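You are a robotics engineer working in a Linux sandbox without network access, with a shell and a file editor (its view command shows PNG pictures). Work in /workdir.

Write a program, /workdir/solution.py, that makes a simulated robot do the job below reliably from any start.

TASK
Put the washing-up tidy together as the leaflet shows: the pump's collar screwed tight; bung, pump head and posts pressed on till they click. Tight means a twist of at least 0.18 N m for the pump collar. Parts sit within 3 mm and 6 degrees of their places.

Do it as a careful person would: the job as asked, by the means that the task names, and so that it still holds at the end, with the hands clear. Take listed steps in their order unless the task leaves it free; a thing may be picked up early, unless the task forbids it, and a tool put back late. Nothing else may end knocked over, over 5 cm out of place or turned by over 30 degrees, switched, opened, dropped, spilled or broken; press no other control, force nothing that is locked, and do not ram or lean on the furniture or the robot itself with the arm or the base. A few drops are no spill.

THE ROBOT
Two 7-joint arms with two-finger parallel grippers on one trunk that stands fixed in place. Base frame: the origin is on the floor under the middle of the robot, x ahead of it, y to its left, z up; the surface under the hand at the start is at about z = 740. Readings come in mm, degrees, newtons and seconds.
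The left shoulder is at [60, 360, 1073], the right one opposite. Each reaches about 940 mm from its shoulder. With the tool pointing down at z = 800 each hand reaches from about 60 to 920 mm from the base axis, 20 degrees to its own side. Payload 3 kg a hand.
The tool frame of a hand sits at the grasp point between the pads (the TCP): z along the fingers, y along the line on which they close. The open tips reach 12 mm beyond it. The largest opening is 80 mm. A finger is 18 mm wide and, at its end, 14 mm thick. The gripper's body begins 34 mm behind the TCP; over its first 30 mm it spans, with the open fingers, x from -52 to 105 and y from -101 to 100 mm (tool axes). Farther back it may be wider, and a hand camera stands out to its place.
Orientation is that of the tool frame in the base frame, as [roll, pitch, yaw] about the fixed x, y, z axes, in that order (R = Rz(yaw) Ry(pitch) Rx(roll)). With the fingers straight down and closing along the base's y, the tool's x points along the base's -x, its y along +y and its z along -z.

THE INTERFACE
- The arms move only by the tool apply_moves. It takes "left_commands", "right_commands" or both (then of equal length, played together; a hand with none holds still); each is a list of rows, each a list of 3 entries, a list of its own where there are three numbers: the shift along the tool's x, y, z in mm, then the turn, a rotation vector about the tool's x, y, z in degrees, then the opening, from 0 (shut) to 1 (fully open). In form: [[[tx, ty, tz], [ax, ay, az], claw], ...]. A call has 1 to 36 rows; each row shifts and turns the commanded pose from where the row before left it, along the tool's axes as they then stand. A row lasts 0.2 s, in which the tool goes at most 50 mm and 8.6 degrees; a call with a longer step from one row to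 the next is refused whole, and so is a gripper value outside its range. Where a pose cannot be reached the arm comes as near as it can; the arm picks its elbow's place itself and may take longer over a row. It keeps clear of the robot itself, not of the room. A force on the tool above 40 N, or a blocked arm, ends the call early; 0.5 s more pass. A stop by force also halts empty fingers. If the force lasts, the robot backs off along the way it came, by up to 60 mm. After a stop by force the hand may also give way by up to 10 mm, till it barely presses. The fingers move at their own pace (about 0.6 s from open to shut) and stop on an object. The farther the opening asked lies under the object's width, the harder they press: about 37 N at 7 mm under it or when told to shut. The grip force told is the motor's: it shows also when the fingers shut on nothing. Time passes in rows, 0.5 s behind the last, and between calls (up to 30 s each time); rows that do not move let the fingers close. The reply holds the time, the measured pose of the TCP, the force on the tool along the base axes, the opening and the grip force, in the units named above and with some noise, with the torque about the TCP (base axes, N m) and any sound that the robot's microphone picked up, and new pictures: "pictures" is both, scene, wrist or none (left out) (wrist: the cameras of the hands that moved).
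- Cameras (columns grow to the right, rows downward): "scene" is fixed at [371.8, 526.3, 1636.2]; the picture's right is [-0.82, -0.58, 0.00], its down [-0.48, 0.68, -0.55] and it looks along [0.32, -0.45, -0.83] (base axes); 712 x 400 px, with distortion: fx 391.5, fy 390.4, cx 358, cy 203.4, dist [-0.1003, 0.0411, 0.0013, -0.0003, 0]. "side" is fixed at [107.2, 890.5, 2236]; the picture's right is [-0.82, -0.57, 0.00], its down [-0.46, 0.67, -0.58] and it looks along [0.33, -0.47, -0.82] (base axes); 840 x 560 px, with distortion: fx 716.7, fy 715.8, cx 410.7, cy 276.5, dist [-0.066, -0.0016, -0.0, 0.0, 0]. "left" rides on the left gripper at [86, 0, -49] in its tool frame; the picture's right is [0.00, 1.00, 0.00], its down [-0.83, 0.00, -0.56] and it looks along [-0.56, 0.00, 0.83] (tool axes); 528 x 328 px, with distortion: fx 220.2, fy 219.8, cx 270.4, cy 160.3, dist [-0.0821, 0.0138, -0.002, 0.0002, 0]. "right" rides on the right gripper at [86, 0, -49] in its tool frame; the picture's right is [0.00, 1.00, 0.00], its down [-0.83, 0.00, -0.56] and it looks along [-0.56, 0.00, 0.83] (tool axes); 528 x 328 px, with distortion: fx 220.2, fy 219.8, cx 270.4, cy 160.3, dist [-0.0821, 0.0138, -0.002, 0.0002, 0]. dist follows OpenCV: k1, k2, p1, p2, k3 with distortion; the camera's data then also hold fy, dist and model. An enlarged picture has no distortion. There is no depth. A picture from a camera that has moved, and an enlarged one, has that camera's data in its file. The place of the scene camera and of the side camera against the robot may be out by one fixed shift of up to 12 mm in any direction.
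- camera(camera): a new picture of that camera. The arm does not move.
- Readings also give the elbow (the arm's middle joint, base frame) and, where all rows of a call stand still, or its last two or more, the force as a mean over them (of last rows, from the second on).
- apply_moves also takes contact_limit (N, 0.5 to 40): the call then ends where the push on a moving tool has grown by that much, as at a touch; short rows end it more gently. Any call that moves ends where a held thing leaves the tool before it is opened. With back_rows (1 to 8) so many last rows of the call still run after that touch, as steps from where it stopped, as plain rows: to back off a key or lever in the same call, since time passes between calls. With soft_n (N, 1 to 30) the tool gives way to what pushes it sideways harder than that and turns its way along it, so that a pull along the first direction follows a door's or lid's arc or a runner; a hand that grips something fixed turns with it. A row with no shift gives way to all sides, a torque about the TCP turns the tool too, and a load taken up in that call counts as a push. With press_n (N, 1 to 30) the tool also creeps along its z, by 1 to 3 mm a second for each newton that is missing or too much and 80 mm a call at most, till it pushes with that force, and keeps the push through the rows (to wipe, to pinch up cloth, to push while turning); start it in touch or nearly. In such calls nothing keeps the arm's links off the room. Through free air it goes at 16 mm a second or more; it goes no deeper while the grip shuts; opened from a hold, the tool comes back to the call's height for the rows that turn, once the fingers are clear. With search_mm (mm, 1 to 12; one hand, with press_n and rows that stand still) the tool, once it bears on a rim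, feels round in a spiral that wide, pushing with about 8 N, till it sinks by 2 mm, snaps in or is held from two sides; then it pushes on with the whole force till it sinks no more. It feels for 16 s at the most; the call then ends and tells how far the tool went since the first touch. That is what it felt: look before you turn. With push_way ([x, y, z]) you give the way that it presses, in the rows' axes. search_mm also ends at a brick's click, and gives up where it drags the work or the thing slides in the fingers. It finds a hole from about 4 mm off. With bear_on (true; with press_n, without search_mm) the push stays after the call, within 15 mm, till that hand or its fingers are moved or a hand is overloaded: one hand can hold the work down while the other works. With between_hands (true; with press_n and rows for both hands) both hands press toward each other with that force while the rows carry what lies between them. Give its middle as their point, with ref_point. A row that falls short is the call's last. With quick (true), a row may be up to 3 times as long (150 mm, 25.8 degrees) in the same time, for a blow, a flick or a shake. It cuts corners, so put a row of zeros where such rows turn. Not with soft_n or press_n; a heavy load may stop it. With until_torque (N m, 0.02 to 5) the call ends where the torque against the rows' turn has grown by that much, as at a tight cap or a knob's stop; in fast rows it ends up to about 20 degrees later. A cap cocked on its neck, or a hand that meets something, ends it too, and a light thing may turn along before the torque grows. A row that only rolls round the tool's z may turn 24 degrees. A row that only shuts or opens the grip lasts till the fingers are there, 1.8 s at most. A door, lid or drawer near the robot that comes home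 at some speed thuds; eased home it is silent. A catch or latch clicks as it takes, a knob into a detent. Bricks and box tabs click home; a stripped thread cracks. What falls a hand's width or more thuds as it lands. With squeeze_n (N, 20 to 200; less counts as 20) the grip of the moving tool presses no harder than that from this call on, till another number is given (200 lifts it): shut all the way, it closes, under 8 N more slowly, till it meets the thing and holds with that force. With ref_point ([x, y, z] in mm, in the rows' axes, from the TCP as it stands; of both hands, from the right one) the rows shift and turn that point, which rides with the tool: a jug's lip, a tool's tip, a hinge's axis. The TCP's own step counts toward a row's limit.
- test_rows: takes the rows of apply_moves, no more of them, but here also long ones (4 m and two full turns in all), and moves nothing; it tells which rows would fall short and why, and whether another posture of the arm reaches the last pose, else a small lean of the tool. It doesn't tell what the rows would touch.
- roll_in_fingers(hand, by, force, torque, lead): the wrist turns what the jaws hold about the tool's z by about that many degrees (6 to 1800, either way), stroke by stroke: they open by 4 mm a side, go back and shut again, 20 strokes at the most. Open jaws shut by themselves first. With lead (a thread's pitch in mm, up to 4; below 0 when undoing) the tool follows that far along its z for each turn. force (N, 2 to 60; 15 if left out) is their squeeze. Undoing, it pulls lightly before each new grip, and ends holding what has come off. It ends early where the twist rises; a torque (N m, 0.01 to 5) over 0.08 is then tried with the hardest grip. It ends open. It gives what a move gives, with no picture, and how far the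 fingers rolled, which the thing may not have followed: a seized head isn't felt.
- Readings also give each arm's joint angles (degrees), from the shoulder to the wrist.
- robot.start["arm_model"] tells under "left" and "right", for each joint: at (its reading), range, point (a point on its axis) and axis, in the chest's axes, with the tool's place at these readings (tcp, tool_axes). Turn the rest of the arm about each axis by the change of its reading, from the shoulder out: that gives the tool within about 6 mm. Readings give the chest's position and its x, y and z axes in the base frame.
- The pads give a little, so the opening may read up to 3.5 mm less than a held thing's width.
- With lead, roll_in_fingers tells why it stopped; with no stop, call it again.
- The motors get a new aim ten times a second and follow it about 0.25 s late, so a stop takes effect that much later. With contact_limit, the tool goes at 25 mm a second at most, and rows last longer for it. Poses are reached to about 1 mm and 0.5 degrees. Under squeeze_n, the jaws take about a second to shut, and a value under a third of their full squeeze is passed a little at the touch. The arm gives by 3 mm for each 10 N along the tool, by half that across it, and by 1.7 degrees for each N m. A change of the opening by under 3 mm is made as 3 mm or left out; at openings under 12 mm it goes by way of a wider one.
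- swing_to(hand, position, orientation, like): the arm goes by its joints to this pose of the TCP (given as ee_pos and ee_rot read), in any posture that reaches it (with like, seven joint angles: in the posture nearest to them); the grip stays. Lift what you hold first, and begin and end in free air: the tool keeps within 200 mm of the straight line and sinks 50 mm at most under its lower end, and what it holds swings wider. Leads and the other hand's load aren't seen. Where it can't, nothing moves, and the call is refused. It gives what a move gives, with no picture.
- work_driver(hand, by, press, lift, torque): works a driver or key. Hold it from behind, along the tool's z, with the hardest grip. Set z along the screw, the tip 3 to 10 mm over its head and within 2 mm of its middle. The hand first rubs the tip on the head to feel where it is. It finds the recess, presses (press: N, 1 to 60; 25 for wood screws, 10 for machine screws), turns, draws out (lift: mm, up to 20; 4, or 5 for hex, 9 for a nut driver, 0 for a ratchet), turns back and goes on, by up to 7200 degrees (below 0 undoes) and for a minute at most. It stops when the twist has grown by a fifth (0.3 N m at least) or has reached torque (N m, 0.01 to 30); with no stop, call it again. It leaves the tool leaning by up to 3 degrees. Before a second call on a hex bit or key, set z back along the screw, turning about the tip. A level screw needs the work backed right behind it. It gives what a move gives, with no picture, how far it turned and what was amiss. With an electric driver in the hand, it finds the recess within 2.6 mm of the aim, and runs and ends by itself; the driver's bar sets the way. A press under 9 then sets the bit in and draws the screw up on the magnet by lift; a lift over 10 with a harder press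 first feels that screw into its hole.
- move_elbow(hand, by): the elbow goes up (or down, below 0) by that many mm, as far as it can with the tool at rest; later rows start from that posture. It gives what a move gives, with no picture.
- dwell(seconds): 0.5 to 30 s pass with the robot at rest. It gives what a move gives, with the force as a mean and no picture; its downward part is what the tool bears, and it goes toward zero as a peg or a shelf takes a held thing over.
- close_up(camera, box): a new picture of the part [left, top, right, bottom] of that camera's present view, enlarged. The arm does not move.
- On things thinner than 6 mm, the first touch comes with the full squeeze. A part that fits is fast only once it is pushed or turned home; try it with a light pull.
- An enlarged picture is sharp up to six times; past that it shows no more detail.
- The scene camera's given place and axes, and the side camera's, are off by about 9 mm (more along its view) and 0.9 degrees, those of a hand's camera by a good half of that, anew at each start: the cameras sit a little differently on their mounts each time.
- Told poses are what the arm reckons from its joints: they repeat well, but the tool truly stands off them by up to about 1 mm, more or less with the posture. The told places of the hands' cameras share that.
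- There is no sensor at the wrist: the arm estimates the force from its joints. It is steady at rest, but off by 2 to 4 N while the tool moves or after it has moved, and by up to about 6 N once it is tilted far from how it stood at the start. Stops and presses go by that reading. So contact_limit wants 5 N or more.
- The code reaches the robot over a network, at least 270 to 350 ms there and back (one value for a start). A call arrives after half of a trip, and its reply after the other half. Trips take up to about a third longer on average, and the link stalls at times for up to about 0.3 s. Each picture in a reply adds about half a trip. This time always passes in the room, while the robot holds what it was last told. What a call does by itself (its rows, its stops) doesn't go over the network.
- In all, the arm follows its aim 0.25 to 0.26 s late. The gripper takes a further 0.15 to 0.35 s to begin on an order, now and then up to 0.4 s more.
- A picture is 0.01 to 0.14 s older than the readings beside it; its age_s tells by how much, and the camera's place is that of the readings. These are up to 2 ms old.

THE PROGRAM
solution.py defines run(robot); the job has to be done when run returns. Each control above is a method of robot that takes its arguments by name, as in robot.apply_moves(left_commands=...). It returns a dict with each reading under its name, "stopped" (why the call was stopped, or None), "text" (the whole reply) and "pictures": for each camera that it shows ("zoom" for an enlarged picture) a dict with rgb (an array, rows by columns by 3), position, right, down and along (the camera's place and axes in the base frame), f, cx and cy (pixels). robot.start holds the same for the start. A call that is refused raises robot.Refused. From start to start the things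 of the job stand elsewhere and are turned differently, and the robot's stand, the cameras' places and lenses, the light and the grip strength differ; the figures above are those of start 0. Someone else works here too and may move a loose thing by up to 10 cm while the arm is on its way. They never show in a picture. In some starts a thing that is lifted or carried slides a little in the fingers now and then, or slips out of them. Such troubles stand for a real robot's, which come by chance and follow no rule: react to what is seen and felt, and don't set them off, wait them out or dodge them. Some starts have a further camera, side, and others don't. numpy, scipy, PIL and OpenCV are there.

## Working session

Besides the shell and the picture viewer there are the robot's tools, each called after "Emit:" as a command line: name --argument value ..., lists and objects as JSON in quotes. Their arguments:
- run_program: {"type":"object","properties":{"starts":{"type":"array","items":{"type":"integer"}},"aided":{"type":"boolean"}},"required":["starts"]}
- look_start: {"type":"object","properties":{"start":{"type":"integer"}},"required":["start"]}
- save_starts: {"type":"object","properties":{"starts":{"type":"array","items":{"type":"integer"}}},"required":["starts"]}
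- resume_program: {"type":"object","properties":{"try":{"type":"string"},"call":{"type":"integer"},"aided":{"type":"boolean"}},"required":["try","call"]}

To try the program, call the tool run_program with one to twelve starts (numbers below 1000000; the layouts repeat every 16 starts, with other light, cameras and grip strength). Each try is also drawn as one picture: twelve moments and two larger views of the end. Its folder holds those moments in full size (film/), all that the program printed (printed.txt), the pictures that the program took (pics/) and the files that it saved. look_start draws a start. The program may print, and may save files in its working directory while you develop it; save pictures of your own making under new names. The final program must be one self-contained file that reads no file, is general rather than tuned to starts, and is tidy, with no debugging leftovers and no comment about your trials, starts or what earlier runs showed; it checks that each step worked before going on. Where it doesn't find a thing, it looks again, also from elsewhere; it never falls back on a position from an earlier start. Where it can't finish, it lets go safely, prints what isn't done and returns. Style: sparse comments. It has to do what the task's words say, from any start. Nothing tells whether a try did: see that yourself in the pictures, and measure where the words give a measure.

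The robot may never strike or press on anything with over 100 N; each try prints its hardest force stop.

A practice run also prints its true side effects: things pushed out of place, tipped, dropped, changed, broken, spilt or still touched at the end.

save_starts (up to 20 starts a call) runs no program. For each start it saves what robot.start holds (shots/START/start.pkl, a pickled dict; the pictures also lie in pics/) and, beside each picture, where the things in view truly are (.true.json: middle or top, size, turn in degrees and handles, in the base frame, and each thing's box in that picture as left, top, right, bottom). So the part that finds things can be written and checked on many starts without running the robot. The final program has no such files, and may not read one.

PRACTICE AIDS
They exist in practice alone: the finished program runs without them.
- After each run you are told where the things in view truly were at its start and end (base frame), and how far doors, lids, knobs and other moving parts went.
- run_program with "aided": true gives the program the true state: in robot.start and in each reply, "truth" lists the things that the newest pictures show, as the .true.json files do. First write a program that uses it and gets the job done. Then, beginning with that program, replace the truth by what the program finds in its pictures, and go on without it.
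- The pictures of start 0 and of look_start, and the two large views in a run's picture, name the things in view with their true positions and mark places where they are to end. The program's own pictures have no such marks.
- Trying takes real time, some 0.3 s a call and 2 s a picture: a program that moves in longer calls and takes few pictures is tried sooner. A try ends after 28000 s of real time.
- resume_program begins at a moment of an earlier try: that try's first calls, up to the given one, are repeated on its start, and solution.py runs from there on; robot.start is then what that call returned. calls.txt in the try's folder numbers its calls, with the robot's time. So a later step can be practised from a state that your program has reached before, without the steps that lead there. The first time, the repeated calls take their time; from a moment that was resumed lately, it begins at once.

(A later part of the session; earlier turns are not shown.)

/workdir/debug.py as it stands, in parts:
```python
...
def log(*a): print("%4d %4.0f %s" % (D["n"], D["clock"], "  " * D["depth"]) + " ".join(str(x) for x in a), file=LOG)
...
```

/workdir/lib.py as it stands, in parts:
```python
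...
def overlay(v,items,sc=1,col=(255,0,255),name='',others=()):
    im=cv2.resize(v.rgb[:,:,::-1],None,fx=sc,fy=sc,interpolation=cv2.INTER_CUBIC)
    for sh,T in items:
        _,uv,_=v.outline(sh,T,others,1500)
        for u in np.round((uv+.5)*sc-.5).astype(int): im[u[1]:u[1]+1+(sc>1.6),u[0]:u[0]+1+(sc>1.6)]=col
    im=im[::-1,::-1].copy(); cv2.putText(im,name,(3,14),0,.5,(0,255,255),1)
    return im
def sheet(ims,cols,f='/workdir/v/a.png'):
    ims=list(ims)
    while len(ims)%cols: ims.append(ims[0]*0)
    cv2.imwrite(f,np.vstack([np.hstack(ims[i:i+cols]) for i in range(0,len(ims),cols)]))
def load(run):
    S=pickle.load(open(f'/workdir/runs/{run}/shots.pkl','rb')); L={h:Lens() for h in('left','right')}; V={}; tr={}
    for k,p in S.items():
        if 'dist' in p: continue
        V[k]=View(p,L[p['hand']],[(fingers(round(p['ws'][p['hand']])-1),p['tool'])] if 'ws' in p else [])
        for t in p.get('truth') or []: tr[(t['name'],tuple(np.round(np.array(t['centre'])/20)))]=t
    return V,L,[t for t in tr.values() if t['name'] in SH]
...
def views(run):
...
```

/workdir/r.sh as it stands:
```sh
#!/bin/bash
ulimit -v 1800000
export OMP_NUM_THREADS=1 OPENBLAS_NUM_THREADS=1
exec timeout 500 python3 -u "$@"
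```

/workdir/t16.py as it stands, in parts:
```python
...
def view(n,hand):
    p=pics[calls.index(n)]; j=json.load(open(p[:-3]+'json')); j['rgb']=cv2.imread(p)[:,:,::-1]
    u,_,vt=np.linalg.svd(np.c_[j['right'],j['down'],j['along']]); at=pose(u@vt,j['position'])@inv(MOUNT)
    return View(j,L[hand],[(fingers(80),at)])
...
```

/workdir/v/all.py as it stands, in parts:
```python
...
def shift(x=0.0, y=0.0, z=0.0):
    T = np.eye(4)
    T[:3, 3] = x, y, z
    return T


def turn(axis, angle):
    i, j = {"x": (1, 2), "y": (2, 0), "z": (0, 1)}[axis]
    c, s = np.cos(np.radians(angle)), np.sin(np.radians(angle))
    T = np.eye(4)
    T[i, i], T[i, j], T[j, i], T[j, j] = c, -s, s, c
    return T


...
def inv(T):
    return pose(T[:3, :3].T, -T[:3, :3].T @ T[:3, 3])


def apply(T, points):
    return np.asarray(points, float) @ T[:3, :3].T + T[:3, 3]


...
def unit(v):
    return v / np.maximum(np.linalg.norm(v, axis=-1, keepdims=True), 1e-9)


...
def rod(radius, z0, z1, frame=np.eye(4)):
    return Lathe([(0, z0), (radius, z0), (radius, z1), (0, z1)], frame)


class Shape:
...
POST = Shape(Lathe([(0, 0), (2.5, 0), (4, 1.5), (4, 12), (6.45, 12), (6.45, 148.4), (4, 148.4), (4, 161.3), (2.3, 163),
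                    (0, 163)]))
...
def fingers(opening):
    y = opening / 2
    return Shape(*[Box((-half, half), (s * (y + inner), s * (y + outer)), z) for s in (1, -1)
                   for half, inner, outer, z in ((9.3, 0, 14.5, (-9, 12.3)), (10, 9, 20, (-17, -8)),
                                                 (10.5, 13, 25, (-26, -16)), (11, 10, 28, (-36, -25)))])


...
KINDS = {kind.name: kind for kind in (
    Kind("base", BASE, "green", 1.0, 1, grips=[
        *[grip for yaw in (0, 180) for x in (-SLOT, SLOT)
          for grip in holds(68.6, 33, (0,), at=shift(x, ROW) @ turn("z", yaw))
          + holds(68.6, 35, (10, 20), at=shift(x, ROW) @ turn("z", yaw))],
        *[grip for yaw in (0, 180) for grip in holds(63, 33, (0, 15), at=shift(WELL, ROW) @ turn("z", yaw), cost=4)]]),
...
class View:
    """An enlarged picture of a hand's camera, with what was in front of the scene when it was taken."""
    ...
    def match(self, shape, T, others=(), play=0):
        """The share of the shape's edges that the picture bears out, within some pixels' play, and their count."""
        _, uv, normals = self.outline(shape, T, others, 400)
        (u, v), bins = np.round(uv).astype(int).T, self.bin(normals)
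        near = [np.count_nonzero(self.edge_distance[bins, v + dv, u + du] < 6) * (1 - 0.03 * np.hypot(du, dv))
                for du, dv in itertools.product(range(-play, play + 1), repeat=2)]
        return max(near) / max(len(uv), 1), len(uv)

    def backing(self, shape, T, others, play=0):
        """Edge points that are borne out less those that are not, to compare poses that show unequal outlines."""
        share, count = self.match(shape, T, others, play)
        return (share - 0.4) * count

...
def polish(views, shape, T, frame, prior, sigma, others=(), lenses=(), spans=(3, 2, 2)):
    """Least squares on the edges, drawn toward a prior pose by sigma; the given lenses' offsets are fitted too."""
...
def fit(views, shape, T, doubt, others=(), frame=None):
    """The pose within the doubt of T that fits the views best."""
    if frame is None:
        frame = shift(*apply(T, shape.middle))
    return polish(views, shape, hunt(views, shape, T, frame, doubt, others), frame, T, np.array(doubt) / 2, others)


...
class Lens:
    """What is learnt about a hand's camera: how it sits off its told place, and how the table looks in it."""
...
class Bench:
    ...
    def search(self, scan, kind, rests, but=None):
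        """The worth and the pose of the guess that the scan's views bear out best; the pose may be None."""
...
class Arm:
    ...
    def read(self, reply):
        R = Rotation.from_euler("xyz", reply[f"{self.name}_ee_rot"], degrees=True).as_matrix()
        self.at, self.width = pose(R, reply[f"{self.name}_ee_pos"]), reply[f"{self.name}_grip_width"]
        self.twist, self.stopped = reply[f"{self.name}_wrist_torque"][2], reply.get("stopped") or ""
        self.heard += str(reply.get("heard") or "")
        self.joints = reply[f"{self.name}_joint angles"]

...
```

View /workdir/v/a.png

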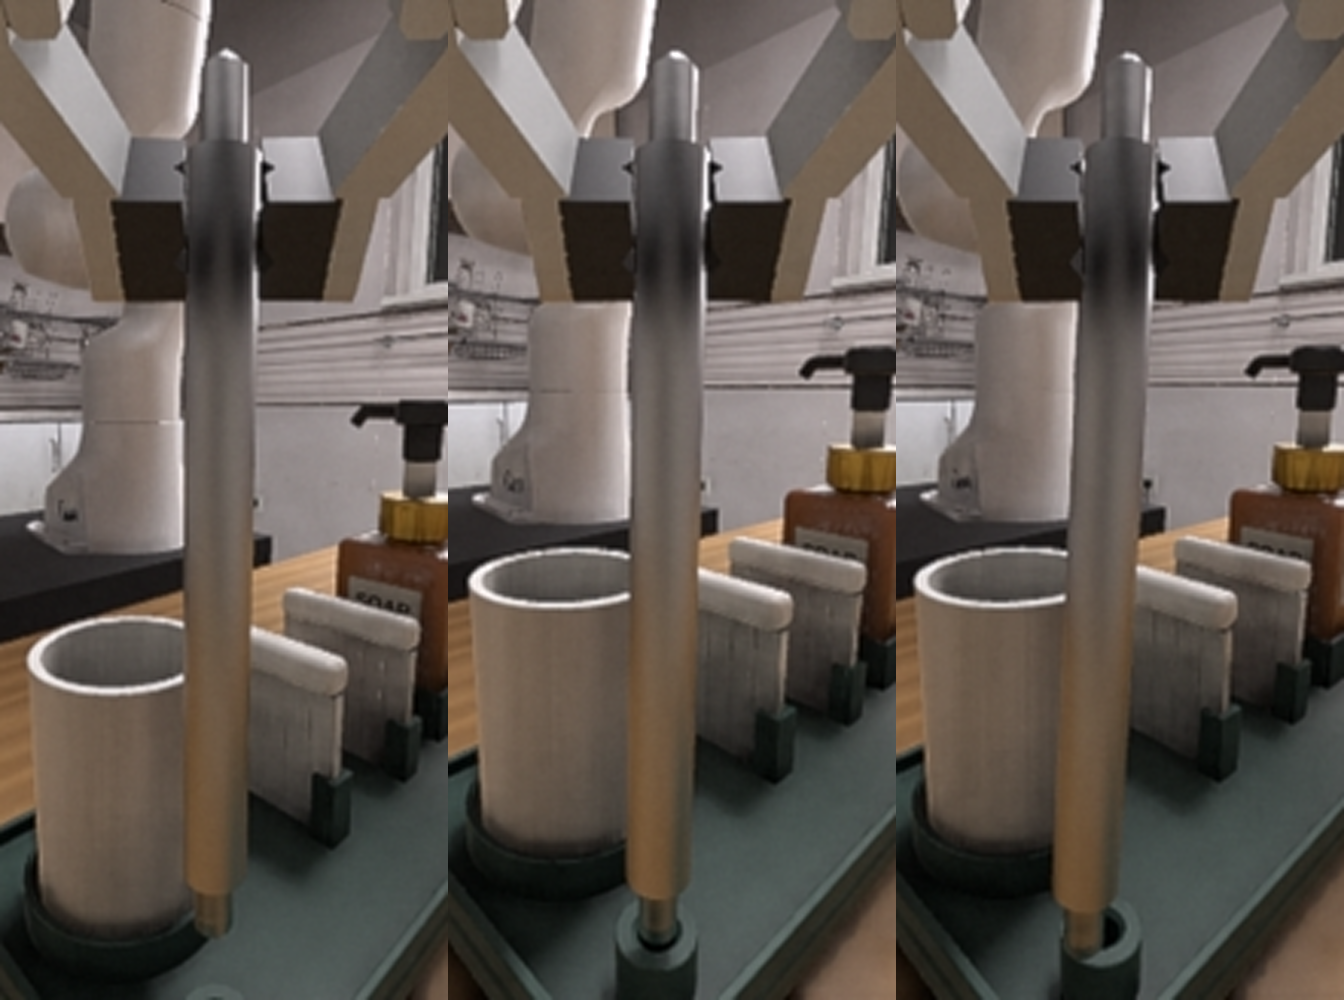

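```bash
cd /workdir; python3 - <<'EOF'
import glob,re
for f in sorted(glob.glob('runs/0[3-5]*/log.txt')):
    L=open(f).read().split('\n')
    for i,l in enumerate(L):
        if re.search(r'insert \w+ post',l):
            p=[x for x in L[max(0,i-14):i] if 'pick post' in x]
            if not p or not re.search(r'pick post<[^>]* t[5-9]\d',p[-1]): continue
            out=[]
            for x in L[i+1:i+200]:
                if 'inspect' in x: out.append(x[x.find('v'):].strip())
                if 'apply 11' in x: out.append('poke')
                if 'snap' in x: out.append('snap')
                if 'insert =' in x or 'TROUBLE' in x: out.append(x[10:].strip()); break
            print(f[5:17],p[-1][p[-1].find('pick'):][:120]); print('     ',' | '.join(out))
EOF
```

```text
038_start20/ pick post<444.8 249.5 746.4 t89.9 y-179.7> Move(10.1 left w13 <444.2 384.5 756.8 t44.9 y-89.7> -> <425.2 116.6 754.5 t0.
      TROUBLE the post slipped out of the fingers
038_start20/ pick post<499.7 243.3 746.5 t90.0 y-79.6> Move(15.5 right w13 <366.9 218.9 756.7 t28.0 y10.4> -> <425.2 116.6 754.5 t0.0
      v181 post<424.8 114.1 790.2 t0.8 y-105.2> held [ 1.7 -0.  -0.1  0.  -0.6 -0. ] m 0.84 truth-est [ 0.1  0.9 -1.7] tilt 180 dyaw -5.8 | poke | v182 post<422.6 114.5 770.8 t1.2 y-105.2> held [ 1.7 -2.6  1.2 -1.3 -0.6 -0. ] m 0.85 truth-est [0.6 0.3 1.8] tilt 180 dyaw -4.8 | poke | insert = True  [2s]
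038_start20/ pick post<344.7 357.2 748.7 t88.6 y88.4> Move(11.9 left w13 <479.3 353.4 762.3 t26.6 y178.4> -> <424.5 115.3 754.5 t0.0 
      v193 post<422.0 112.8 790.3 t1.5 y-104.8> held [ 2.7 -1.6 -1.1  0.2 -1.4 -0. ] m 0.87 truth-est [-2.3  0.   3.2] tilt 2 dyaw -0.2 | poke | snap | insert = True
038_start26/ pick post<851.8 -54.3 745.4 t85.2 y-8.6> Move(13.3 right w13 <831.7 -186.4 767.0 t23.2 y-98.6> -> <459.4 138.1 754.5 t0.
      TROUBLE the post slipped out of the fingers
038_start26/ pick post<486.6 -367.0 746.3 t89.8 y180.0> Move(9.5 right w13 <486.7 -232.1 757.2 t44.8 y-90.0> -> <459.4 138.1 754.5 t0
      v414 post<459.2 138.7 790.4 t0.6 y-135.3> held [ 0.5 -0.7 -0.3 -0.1 -0.5  0. ] m 0.81 truth-est [ 0.1 -1.3  0.1] tilt 1 dyaw -0.7 | TROUBLE the base is not where it was
038_start27/ pick post<745.0 160.3 753.9 t87.1 y-29.6> Move(9.5 left w13 <678.2 42.6 757.4 t47.9 y60.4> -> <533.3 -3.1 754.5 t0.0 y-4
      TROUBLE the post slipped out of the fingers
038_start27/ pick post<753.3 161.1 746.4 t89.6 y-32.5> Move(8.9 left w13 <680.9 47.3 757.6 t44.6 y57.5> -> <533.3 -3.1 754.5 t0.0 y-4
      v146 post<532.3 -2.6 790.7 t0.5 y-45.2> held [-1.1  0.1 -0.   0.   0.4  0. ] m 0.71 truth-est [-0.8  0.1 -2.2] tilt 179 dyaw -2.8 | poke | v147 post<533.3 -4.8 768.4 t0.6 y-45.2> held [-2.6 -1.4 -0.7  0.2  1.1  0. ] m 0.80 truth-est [ 0.6  0.7 -0.9] tilt 179 dyaw -1.8 | poke | insert = True
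038_start27/ pick post<746.0 159.2 746.8 t89.8 y-30.2> Move(8.9 left w13 <678.2 42.5 756.7 t45.2 y59.8> -> <534.4 -4.5 754.5 t0.0 y-4
      v153 post<533.8 -4.6 790.8 t0.4 y-45.1> held [-1.2 -0.2 -0.3 -0.   0.5 -0. ] m 0.65 truth-est [-0.1  0.1 -0.3] tilt 1 dyaw 1.1 | poke | snap | insert = True
039_start20/ pick post<454.5 248.5 746.4 t89.6 y-178.5> Move(10.2 left w13 <451.1 383.4 757.5 t44.6 y-88.5> -> <425.6 116.5 754.5 t0.
      TROUBLE the post slipped out of the fingers
039_start20/ pick post<370.3 336.7 746.4 t89.9 y89.9> Move(9.2 left w13 <505.3 336.4 756.9 t44.9 y179.9> -> <425.6 116.5 754.5 t0.0 y
      v141 post<427.9 114.2 791.0 t1.2 y-45.0> held [ 2.4 -0.3  0.1 -0.1 -1.1  0. ] m 0.89 truth-est [ 0.4 -0.3  0.5] tilt 1 dyaw 1.0 | TROUBLE the base is not where it was
039_start23/ pick post<450.4 -397.1 746.4 t89.7 y-179.8> Move(9.9 right w13 <449.9 -262.2 757.5 t44.7 y-89.8> -> <437.2 150.2 754.5 t
      TROUBLE the post slipped out of the fingers
039_start23/ pick post<423.7 53.5 746.4 t89.7 y11.3> Move(9.2 left w13 <450.2 -78.8 757.4 t44.7 y101.3> -> <437.2 150.2 754.5 t0.0 y-
      v134 post<437.3 149.0 790.3 t0.4 y-29.7> held [ 0.8  0.  -0.5  0.1 -0.3 -0. ] m 0.86 truth-est [ 0.2 -0.4 -0.8] tilt 180 dyaw -0.3 | poke | v135 post<435.9 147.4 771.0 t1.2 y-29.7> held [ 0.3 -1.7  1.4 -1.1 -0.1 -0. ] m 0.82 truth-est [-0.4 -0.   1.5] tilt 179 dyaw -0.3 | poke | insert = True
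039_start23/ pick post<450.9 -396.2 746.8 t89.9 y-179.8> Move(10.1 right w13 <450.4 -261.2 756.8 t45.1 y-89.8> -> <437.3 148.6 754.5 
      v143 post<433.7 148.9 790.3 t1.3 y-119.5> held [ 1.8 -3.4 -0.8 -1.1 -0.7  0. ] m 0.86 truth-est [ 1.4 -0.9  1.2] tilt 1 dyaw 1.5 | poke | snap | insert = True
040_start18/ pick post<610.4 -122.1 750.7 t86.4 y-120.1> Move(11.2 right w13 <494.4 -54.8 769.4 t24.4 y-30.1> -> <435.3 88.4 754.5 t0
      v131 post<435.6 87.2 790.7 t0.6 y-120.7> held [ 0.7  0.2  0.1 -0.  -0.4  0. ] m 0.77 truth-est [-0.9 -1.   0.8] tilt 1 dyaw 2.7 | poke | snap | insert = True
040_start27/ pick post<714.6 -97.1 751.8 t88.1 y-146.4> Move(11.8 right w13 <639.8 15.6 757.7 t29.9 y-56.4> -> <532.9 -3.4 754.5 t0.0
      TROUBLE the post slipped out of the fingers
043_start65/ pick post<409.0 -261.1 746.5 t89.9 y30.1> Move(9.9 right w13 <476.7 -377.9 756.7 t45.1 y120.1> -> <447.2 157.4 754.5 t0.
      v92 post<446.2 157.3 791.5 t0.2 y-122.5> held [-0.6 -0.5  0.3 -0.1  0.3 -0. ] m 0.84 truth-est [-0.1 -0.   1. ] tilt 0 dyaw 0.5 | poke | snap | insert = True
043_start67/ pick post<705.4 80.3 746.5 t90.0 y-0.0> Move(10.0 right w13 <705.3 -54.7 756.7 t28.0 y-90.0> -> <448.9 106.2 754.5 t0.0 
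      v95 post<449.9 104.5 789.4 t0.5 y-105.3> held [ 0.3  0.9  0.   0.2 -0.3 -0. ] m 0.89 truth-est [-0.7 -0.2  0.1] tilt 0 dyaw 0.3 | poke | snap | insert = True
051_start211 pick post<705.7 80.9 746.4 t90.0 y-0.2> Move(9.6 right w13 <705.4 -54.1 756.7 t28.0 y-90.2> -> <449.0 -103.7 754.5 t0.0 
      v99 post<449.6 -103.8 791.3 t0.1 y14.7> held [ 0.1 -0.2  0.1  0.  -0.1 -0. ] m 0.91 truth-est [-0.5 -0.3  0.2] tilt 0 dyaw -0.7 | poke | snap | insert = True
051_start211 pick post<805.2 -235.5 746.3 t89.7 y-150.3> Move(11.3 right w13 <738.3 -118.3 757.3 t44.7 y-60.3> -> <450.2 106.5 754.5 
      v102 post<449.2 106.0 790.4 t0.5 y-120.2> held [ 1.1 -0.1 -0.2 -0.  -0.5  0. ] m 0.71 truth-est [-0.6  0.4  0.1] tilt 1 dyaw 0.2 | poke | snap | insert = True
051_start213 pick post<630.1 -89.7 748.4 t88.8 y42.8> Move(15.6 right w13 <721.8 -188.5 761.4 t26.8 y132.8> -> <440.2 177.2 754.5 t0.
      v95 post<440.3 178.7 793.5 t1.6 y-135.4> held [-0.4 -1.1  2.3 -1.5  0.4 -0. ] m 0.75 truth-est [ 1.6 -1.8 -5.9] tilt 175 dyaw -2.6 | poke | v96 post<432.6 183.5 782.6 t8.1 y-135.7> held [ -1.  -10.4  15.9 -10.    0.7   0. ] m 0.67 truth-est [ 1.6 -1.2  1.7] tilt 177 dyaw -1.3 | poke | poke | poke | poke | poke | v97 post<441.3 175.0 770.4 t1.8 y-136.0> held [ 0.1 -6.8 15.9 -8.3 -0.3  0.1] m 0.63 truth-est [ 0.3 -0.5  2.1] tilt 175 dyaw -1.0 | poke | poke | poke | poke | poke | poke | poke | poke | insert = True
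051_start213 pick post<506.1 27.5 746.5 t90.0 y-28.8> Move(9.4 left w13 <440.9 -90.7 756.7 t45.0 y61.2> -> <439.3 177.6 754.5 t0.0 y-
      v124 post<438.7 176.0 791.0 t0.6 y-30.0> held [ 0.5 -2.3 -0.1 -0.8 -0.1  0. ] m 0.85 truth-est [1.  0.1 0.5] tilt 0 dyaw -0.0 | poke | v125 post<438.6 178.2 769.9 t0.3 y-29.9> held [-0.3 -2.2 -0.2 -0.8  0.  -0. ] m 0.89 truth-est [1.1 1.  0.6] tilt 1 dyaw -0.1 | poke | snap | insert = True
052_start213 pick post<729.5 -137.7 750.7 t89.7 y-2.1> Move(15.9 right w13 <724.5 -272.5 761.6 t27.7 y87.9> -> <440.1 177.1 754.5 t0.
      v105 post<442.8 173.0 790.0 t2.3 y-134.9> held [-0.1  5.1 -1.1  2.5  0.   0. ] m 0.74 truth-est [ 0.3 -0.4 -1.4] tilt 178 dyaw -1.1 | poke | v106 post<438.1 176.7 772.6 t1.8 y-134.7> held [ 0.8  4.1  2.1  0.8 -0.4 -0. ] m 0.71 truth-est [-0.3  0.6  0.9] tilt 180 dyaw -0.3 | poke | insert = True
052_start213 pick post<465.3 34.4 746.4 t90.0 y-0.1> Move(9.9 left w13 <465.0 -100.6 756.7 t45.0 y89.9> -> <439.5 176.6 754.5 t0.0 y-
      v124 post<439.9 175.7 791.0 t0.3 y-29.9> held [ 0.5 -0.2  0.  -0.  -0.4  0. ] m 0.90 truth-est [0.5 0.  0.5] tilt 0 dyaw -1.1 | TROUBLE the base is not where it was
```

```bash
cd /workdir; sed -n 1,150p src/c_vision.py; cat lib.py | head -60
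```

```text
# ---------------------------------------------------------------- fitting shapes to pictures

# Middle and width of each colour's tone, relative to the table's.
COLOURS = {
    "wood": ((0, 0.02, 0), (0.06, 0.1, 1.0)), "tan": ((-0.11, -0.12, 0.1), (0.055, 0.085, 0.9)),
    "green": ((-0.55, -0.3, -0.9), (0.22, 0.22, 0.95)), "red": ((0.9, -0.15, -0.5), (0.47, 0.4, 1.2)),
    "amber": ((0.26, 0.2, -0.7), (0.17, 0.42, 1.0)), "gold": ((0.02, 0.62, -0.3), (0.17, 0.42, 1.0)),
    "white": ((-0.23, -0.36, 0.4), (0.1, 0.15, 0.75)), "black": ((-0.17, -0.28, -1.1), (0.16, 0.25, 0.75)),
    "bamboo": ((-0.01, 0.12, -0.1), (0.08, 0.12, 0.9)), "steel": ((-0.15, -0.22, -0.1), (0.12, 0.2, 0.7))}


def tone(rgb):
    """Log red over green, log green over blue, and log brightness."""
    return np.log(rgb + 6) @ np.float32([[1, 0, 1 / 3], [-1, 1, 1 / 3], [0, -1, 1 / 3]])


def tinted(tones, colour):
    middle, width = np.float32(COLOURS[colour])
    d = ((tones - middle) / width) ** 2
    return np.exp(-(d * d) @ np.ones(3, np.float32))


class View:
    """An enlarged picture of a hand's camera, with what was in front of the scene when it was taken."""
    BINS = 8

    def __init__(self, picture, lens, screens):
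        u, _, vt = np.linalg.svd(np.c_[picture["right"], picture["down"], picture["along"]])
        self.told, self.lens, self.screens = pose(u @ vt, picture["position"]), lens, screens
        self.f, self.centre = picture["f"], np.array([picture["cx"], picture["cy"]]) - 0.5
        self.rgb = np.ascontiguousarray(picture["rgb"], np.uint8)
        self.size = np.array(self.rgb.shape[1::-1])
        self.maps = {}

    @property
    def camera(self):
        return self.told @ step(self.lens.offset)

    @property
    @functools.lru_cache(6)
    def image(self):
        return cv2.GaussianBlur(self.rgb.astype(np.float32), (0, 0), 0.7)

    def edges(self):
        """Per pixel: the strength of a thinned edge, and the direction across it."""
        smooth = cv2.GaussianBlur(self.image, (0, 0), 0.7)
        gx, gy = cv2.Sobel(smooth, -1, 1, 0) / 8, cv2.Sobel(smooth, -1, 0, 1) / 8
        a, b, c = (gx * gx).mean(2), (gx * gy).mean(2), (gy * gy).mean(2)
        way = 0.5 * np.arctan2(2 * b, a - c)
        strength = np.sqrt(np.hypot(a - c, 2 * b)) * np.sqrt(110 / (smooth.mean(2) + 20))
        low = max(1.0, 2.5 * np.percentile(strength, 35))
        dx, dy = (np.int16(50 * strength * g(way)) for g in (np.cos, np.sin))
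        return np.float16([strength * (cv2.Canny(dx, dy, 50 * low, 90 * low, L2gradient=True) > 0), way])

    def edge_distance(self):
        """For each direction, the distance in quarter pixels to the nearest edge that runs that way."""
        strength, way = np.float32(self.edges)
        runs = [(strength > 0) & (np.abs(wrap(way * self.BINS / np.pi - k, self.BINS)) < 1) for k in range(self.BINS)]
        return np.uint8([np.minimum(4 * cv2.distanceTransform(np.uint8(~run), cv2.DIST_L2, 3), 255) for run in runs])

    def outside(self, hulls, margin):
        """A mask of the pixels that lie a margin away from some convex bodies."""
        mask = np.ones(self.rgb.shape[:2], np.uint8)
        for hull in hulls:
            if apply(inv(self.camera), hull)[:, 2].min() > 10:
                cv2.fillConvexPoly(mask, cv2.convexHull(np.int32(self.project(hull))), 0)
        return cv2.erode(mask, np.ones((2 * margin + 1,) * 2))

    def unscreened(self):
        return self.outside([apply(T, hull) for shape, T in self.screens for hull in shape.hulls], 7)

    def evidence(self, cue, clutter):
        """A blurred map of a colour, of upright edges, or of level ones off the clutter by twice their heading."""
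        blur = 2.0 * self.f / (self.camera[2, 3] - TABLE)
        if cue == "seen":
            return self.unscreened
        if cue in COLOURS:
            tints = tinted(tone(self.image) - self.lens.wood, cue)
            return np.float16(cv2.GaussianBlur(tints, (0, 0), blur / 2) * self.unscreened)
        strength, way = np.float32(self.edges)
        v, u = np.nonzero(strength * self.unscreened * self.outside([] if cue == "upright" else clutter, 4))
        across = np.c_[np.cos(way[v, u]), np.sin(way[v, u])]
        n = unit(np.c_[across, -((np.c_[u, v] - self.centre) * across).sum(1) / self.f]) @ self.camera[:3, :3].T
        twice = 2 * np.arctan2(n[:, 0], -n[:, 1])
        worth = {"cos": np.cos(twice), "sin": np.sin(twice), "upright": 1.3 * np.exp(-(n[:, 2] / 0.1) ** 2) - 0.3}[cue]
        out = np.zeros_like(strength)
        out[v, u] = worth * strength[v, u] / (strength[v, u] + 4)
        return np.float16(cv2.GaussianBlur(out, (0, 0), blur) * 2.5 * blur)

    def support(self, blur):
        """How much nearer to an edge each pixel is than its neighbours are on the whole."""
        if blur not in self.maps:
            near = np.float32(120 * np.exp(-0.5 * (np.arange(256) / 4 / blur) ** 2))[self.edge_distance]
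            span = (int(8 * blur) + 9,) * 2
            self.maps[blur] = np.int8([m - 0.7 * cv2.blur(m, span) for m in near])
        return self.maps[blur]

    def project(self, points, camera=None):
        q = apply(inv(self.camera if camera is None else camera), points)
        return q[..., :2] / np.maximum(q[..., 2:], 1e-3) * self.f + self.centre

    def inside(self, uv, margin=4):
        return ((uv >= margin) & (uv < self.size - 1 - margin)).all(-1)

    def hidden(self, points, others=()):
        eye, out = self.camera[:3, 3], np.zeros(len(points), bool)
        rays = unit(points - eye)
        for shape, T in [*self.screens, *others]:
            to = apply(T, shape.middle) - eye
            near = np.flatnonzero(~out & (to @ to - np.maximum(rays @ to, 0) ** 2 < shape.reach ** 2))
            if len(near):
                out[near] = shape.hides(apply(inv(T), eye), apply(inv(T), points[near]), 1.0)
        return out

    def outline(self, shape, T, others, count):
        """The edges of a shape that should show: world points, pixels and normals in the picture."""
        eye = apply(inv(T), self.camera[:3, 3])
        pitch = max(3 * np.linalg.norm(eye - shape.middle) / self.f, shape.length / count)
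        points, tangents = shape.edges(eye, pitch)
        points, tangents = apply(T, points), tangents @ T[:3, :3].T
        uv = self.project(points)
        keep = np.flatnonzero(self.inside(uv))
        keep = keep[~self.hidden(points[keep], others)]
        along = unit(self.project(points[keep] + 0.1 * tangents[keep]) - uv[keep])
        return points[keep], uv[keep], np.c_[-along[:, 1], along[:, 0]]

    def bin(self, normals):
        return np.round(np.arctan2(normals[:, 1], normals[:, 0]) * self.BINS / np.pi).astype(int) % self.BINS

    def flow(self, points, frame):
        """Pixels per mm and per degree as the points move with a frame: points by 2 by 6."""
        uv = self.project(points)
        local = apply(inv(frame), points)
        return np.stack([self.project(apply(frame @ nudge, local)) - uv for nudge in NUDGES], -1) / 1e-3

    def nearest_edge(self, uv, normals, span):
        """Offsets along the normals to the best edge within the span, and how clear each is."""
        offsets = np.arange(-span - 1.5, span + 1.6, 0.5)
        along, image, profile = np.c_[-normals[:, 1], normals[:, 0]], self.image, 0
        for side in (-1.5, -0.5, 0.5, 1.5):
            at = np.float32(uv[:, None] + offsets[:, None] * normals[:, None] + side * along[:, None])
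            profile = profile + cv2.remap(image, at, None, cv2.INTER_CUBIC, borderMode=cv2.BORDER_REPLICATE) / 4
        slope = np.linalg.norm(profile[:, 2:] - profile[:, :-2], axis=2)
        before, peak, after, offsets = slope[:, :-2], slope[:, 1:-1], slope[:, 2:], offsets[2:-2]
        worth = ((peak >= after) & (peak > before)) * peak / (peak + 8) * np.exp(-0.5 * (offsets / (0.6 * span)) ** 2)
import glob,pickle,json,time,os
os.environ['OMP_NUM_THREADS']='1'
exec(compile(''.join(open(f).read() for f in sorted(glob.glob('/workdir/src/[a-z]_*.py'))),'/workdir/v/all.py','exec'))
open('/workdir/v/all.py','w').write(''.join(open(f).read() for f in sorted(glob.glob('/workdir/src/[a-z]_*.py'))))
np.set_printoptions(suppress=True,precision=2,linewidth=200)
SH={'tidy base':BASE,'square soap flask':FLASK,'pump tube':TUBE,'sponge divider':DIVIDER,'brush holder':CUP,'bamboo bar':BAR,'pump collar':COLLAR,'pump head':HEAD,'drain bung':BUNG,'rail post':POST,'pump insert':PUMP_TRAY,'rail insert':RAIL_TRAY,'tidy leaflet':LEAFLET}
def overlay(v,items,sc=1,col=(255,0,255),name='',others=()):
    im=cv2.resize(v.rgb[:,:,::-1],None,fx=sc,fy=sc,interpolation=cv2.INTER_CUBIC)
    for sh,T in items:
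        _,uv,_=v.outline(sh,T,others,1500)
        for u in np.round((uv+.5)*sc-.5).astype(int): im[u[1]:u[1]+1+(sc>1.6),u[0]:u[0]+1+(sc>1.6)]=col
    im=im[::-1,::-1].copy(); cv2.putText(im,name,(3,14),0,.5,(0,255,255),1)
    return im
def sheet(ims,cols,f='/workdir/v/a.png'):
    ims=list(ims)
    while len(ims)%cols: ims.append(ims[0]*0)
    cv2.imwrite(f,np.vstack([np.hstack(ims[i:i+cols]) for i in range(0,len(ims),cols)]))
def load(run):
    S=pickle.load(open(f'/workdir/runs/{run}/shots.pkl','rb')); L={h:Lens() for h in('left','right')}; V={}; tr={}
    for k,p in S.items():
        if 'dist' in p: continue
        V[k]=View(p,L[p['hand']],[(fingers(round(p['ws'][p['hand']])-1),p['tool'])] if 'ws' in p else [])
        for t in p.get('truth') or []: tr[(t['name'],tuple(np.round(np.array(t['centre'])/20)))]=t
    return V,L,[t for t in tr.values() if t['name'] in SH]
def truepose(t,tilt=None):
    sh=SH[t['name']]; T=turn('z',t['yaw']); mid=sh.middle.copy()
    if t['name']=='pump head': mid=np.array([0,-13,14])
    if t['name']=='tidy leaflet': mid=np.array([0,0,133])
    if tilt is not None: T=T@tilt
    return shift(*(np.array(t['centre'])-T[:3,:3]@mid))@T
NM={'tidy base':'base','square soap flask':'flask','pump tube':'tube','sponge divider':'divider','brush holder':'cup','bamboo bar':'bar','pump collar':'collar','pump head':'head','drain bung':'bung','rail post':'post','pump insert':'pump tray','rail insert':'rail tray','tidy leaflet':'leaflet'}
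def views(run):
    out={}; f=open(glob.glob(f'/workdir/runs/{run}*')[0]+'/views.pkl','rb'); L={h:Lens() for h in('left','right')}
    while True:
        try: d=pickle.load(f)
        except EOFError: break
        d['pic']['rgb']=cv2.imdecode(d['jpg'],1); v=View(d['pic'],L[d['hand']],[(fingers(round(d['width'])),d['at'])]); v.d=d; v.n=len(out)+1; out[v.n]=v
        L[d['hand']].offset=d['offset']
        if d['wood'] is not None: L[d['hand']].wood=d['wood']
    return out,L
MN={v:k for k,v in NM.items()}
```

```bash
cd /workdir; cat > t9.py <<'EOF'
from lib import *
def one(run,n):
    f=open(glob.glob(f'/workdir/runs/{run}*')[0]+'/views.pkl','rb')
    for i in range(n): d=pickle.load(f)
    L=Lens(); L.offset=d['offset']; L.wood=d['wood']; d['pic']['rgb']=cv2.imdecode(d['jpg'],1)
    v=View(d['pic'],L,[(fingers(round(d['width'])),d['at'])]); v.d=d; return v
CASES=[('038_start20',181),('038_start20',193),('038_start27',146),('038_start27',153),('039_start23',134),('039_start23',143),('040_start18',131),('043_start65',92),('043_start67',95),('051_start211',102),('051_start213',95),('051_start213',96),('051_start213',97),('051_start213',124),('052_start213',105)]
SLEEVE=Shape(rod(9,24,135))
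def old(view,before,at,others,trust=.04):
    best,bs=before,.45
    for k,doubt in enumerate(([1.2, 0.6, 1.2, 0.5, 0.6, 1], [3, 1, 4, 1, 5, 2], [9, 2, 14, 2, 20, 3])):
        T=fit([view],POST,before,doubt,others,at); s=view.match(POST,T,others)[0]
        if s>bs+k*trust: best,bs=T,s
    return best
def ends(view,T,at,others):
    def sleeved(P): return [*others,(SLEEVE,P)]
    best=max((at@turn('y',a)@inv(at)@T@shift(z=z) for a in np.arange(-7,7.1,.5) for z in (0,-1,1,-2,2,-3.5,3.5)),key=lambda P:view.backing(POST,P,sleeved(P)))
    best=polish([view],POST,best,at,best,np.array([1,.3,1,.2,.5,.5]),sleeved(best))
    return best
if __name__=='__main__':
  ims=[]
  for run,n in CASES:
    v=one(run,n); d=v.d; at=d['at']; T0=at@d['held']
    things=[(KINDS[k].shape,T) for k,T in d['things']]
    posts=[i for i,(k,T) in enumerate(d['things']) if k=='post']; me=min(posts,key=lambda i:-things[i][1][2,3] if abs(things[i][1][2,2])>.9 and things[i][1][2,3]>760 else (0 if abs(things[i][1][2,2])<.9 else 1)); others=[t for i,t in enumerate(things) if i!=me]
    c=min((np.array(t['centre']) for t in d['truth'] if t['name']=='rail post'),key=lambda c:np.linalg.norm(c-apply(T0,POST.middle)))
    x=unit(at[:3,0]*[1,1,0]); row=[[],[]]; t0=time.time()
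    for a in (-4,-2,0,2,4):
        B=at@turn('y',a)@inv(at)@T0; T=old(v,B,at,others); E=ends(v,T,at,others)
        row[0].append((T-T0)[:3,3]@x); row[1].append((E-T0)[:3,3]@x)
        if a==0: E0=E; s=(v.match(POST,T,others+[(SLEEVE,T)]),v.match(POST,E,others+[(SLEEVE,E)]))
    print(run,n,'truth mid x %.1f est %.1f'%((c-apply(T0,POST.middle))@x,(apply(E0,POST.middle)-apply(T0,POST.middle))@x),'old',np.round(row[0],1),'new',np.round(row[1],1),np.round(s,2).tolist(),'%.0fs'%(time.time()-t0),flush=True)
    ims.append(overlay(v,[(POST,E0)],2,name=str(n),others=others)[:,400:700])
  sheet(ims,8)
EOF
./r.sh t9.py
```

```text
038_start20 181 truth mid x -0.1 est -1.1 old [-2.7 -0.9  0.   4.5  2.8] new [ 2.   0.2 -2.5  0.9  0.5] [[0.68, 44.0], [0.77, 43.0]] 4s
038_start20 193 truth mid x -4.1 est 4.6 old [-6.1 -3.1 -1.6 -1.   0.5] new [ 1.2 13.3 14.8 15.3 12.2] [[0.69, 48.0], [0.73, 49.0]] 3s
038_start27 146 truth mid x -0.4 est 0.2 old [0.4 0.6 0.1 1.1 1.5] new [-0.8 -2.   0.4 -1.2 -0.5] [[0.46, 89.0], [0.6, 83.0]] 4s
038_start27 153 truth mid x -0.3 est -0.9 old [-2.3 -2.4 -0.2 -0.9 -0.5] new [-2.6 -2.5 -1.6 -2.2 -1. ] [[0.35, 84.0], [0.46, 83.0]] 3s
039_start23 134 truth mid x -0.3 est -0.6 old [-0.3 -0.   0.   0.4  0.7] new [-0.2  0.  -1.2  0.4  0.6] [[0.7, 90.0], [0.79, 87.0]] 3s
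039_start23 143 truth mid x -0.1 est -1.8 old [-3.9 -3.4 -3.4 -3.  -2.8] new [-3.8 -3.5 -3.4 -3.2 -3.1] [[0.74, 88.0], [0.74, 88.0]] 3s
040_start18 131 truth mid x -0.1 est 4.7 old [-9.3 -4.5  0.2  4.6  1.1] new [ 3.7  8.4 11.7  8.2 17.4] [[0.44, 48.0], [0.5, 44.0]] 3s
043_start65 92 truth mid x -0.4 est -1.0 old [-9.1 -4.3 -0.5 -0.8 -0.8] new [-2.2 -1.9 -2.  -2.2 -2. ] [[0.71, 89.0], [0.75, 89.0]] 4s
043_start67 95 truth mid x -0.0 est -0.6 old [-2.  -2.5 -0.9 -1.1 10.5] new [-3.1 -3.6 -0.9 -3.4 10.3] [[0.89, 122.0], [0.92, 122.0]] 3s
051_start211 102 truth mid x -0.8 est -1.1 old [-2.8 -1.7 -0.1 -0.3  0.2] new [-3.6 -1.9 -3.1 -2.4 -2.1] [[0.55, 58.0], [0.52, 62.0]] 3s
051_start213 95 truth mid x 3.4 est -3.2 old [-5.9 -3.  -1.1  0.4  1.5] new [ -8.1  -5.3 -11.6  -7.6  -6.5] [[0.71, 56.0], [0.78, 58.0]] 3s
051_start213 96 truth mid x 4.2 est 6.6 old [ -7.3 -10.1  -9.8 -10.2   9.1] new [ 7.6 -1.4  3.   3.7  7.6] [[0.32, 71.0], [0.49, 49.0]] 3s
051_start213 97 truth mid x 1.7 est 1.2 old [1.9 7.5 3.6 4.2 8.6] new [7.1 7.5 4.5 5.  8.1] [[0.71, 62.0], [0.75, 60.0]] 3s
051_start213 124 truth mid x -0.5 est -1.2 old [-2.8 -4.5 -2.3  4.6 -1.8] new [-2.7  0.5 -2.4 -2.7 -2. ] [[0.67, 81.0], [0.63, 84.0]] 3s
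052_start213 105 truth mid x 2.1 est 3.9 old [-9.2 -5.5  5.1  4.6  9.1] new [ 6.  10.9 10.9 11.7 10.3] [[0.71, 49.0], [0.78, 50.0]] 4s
```

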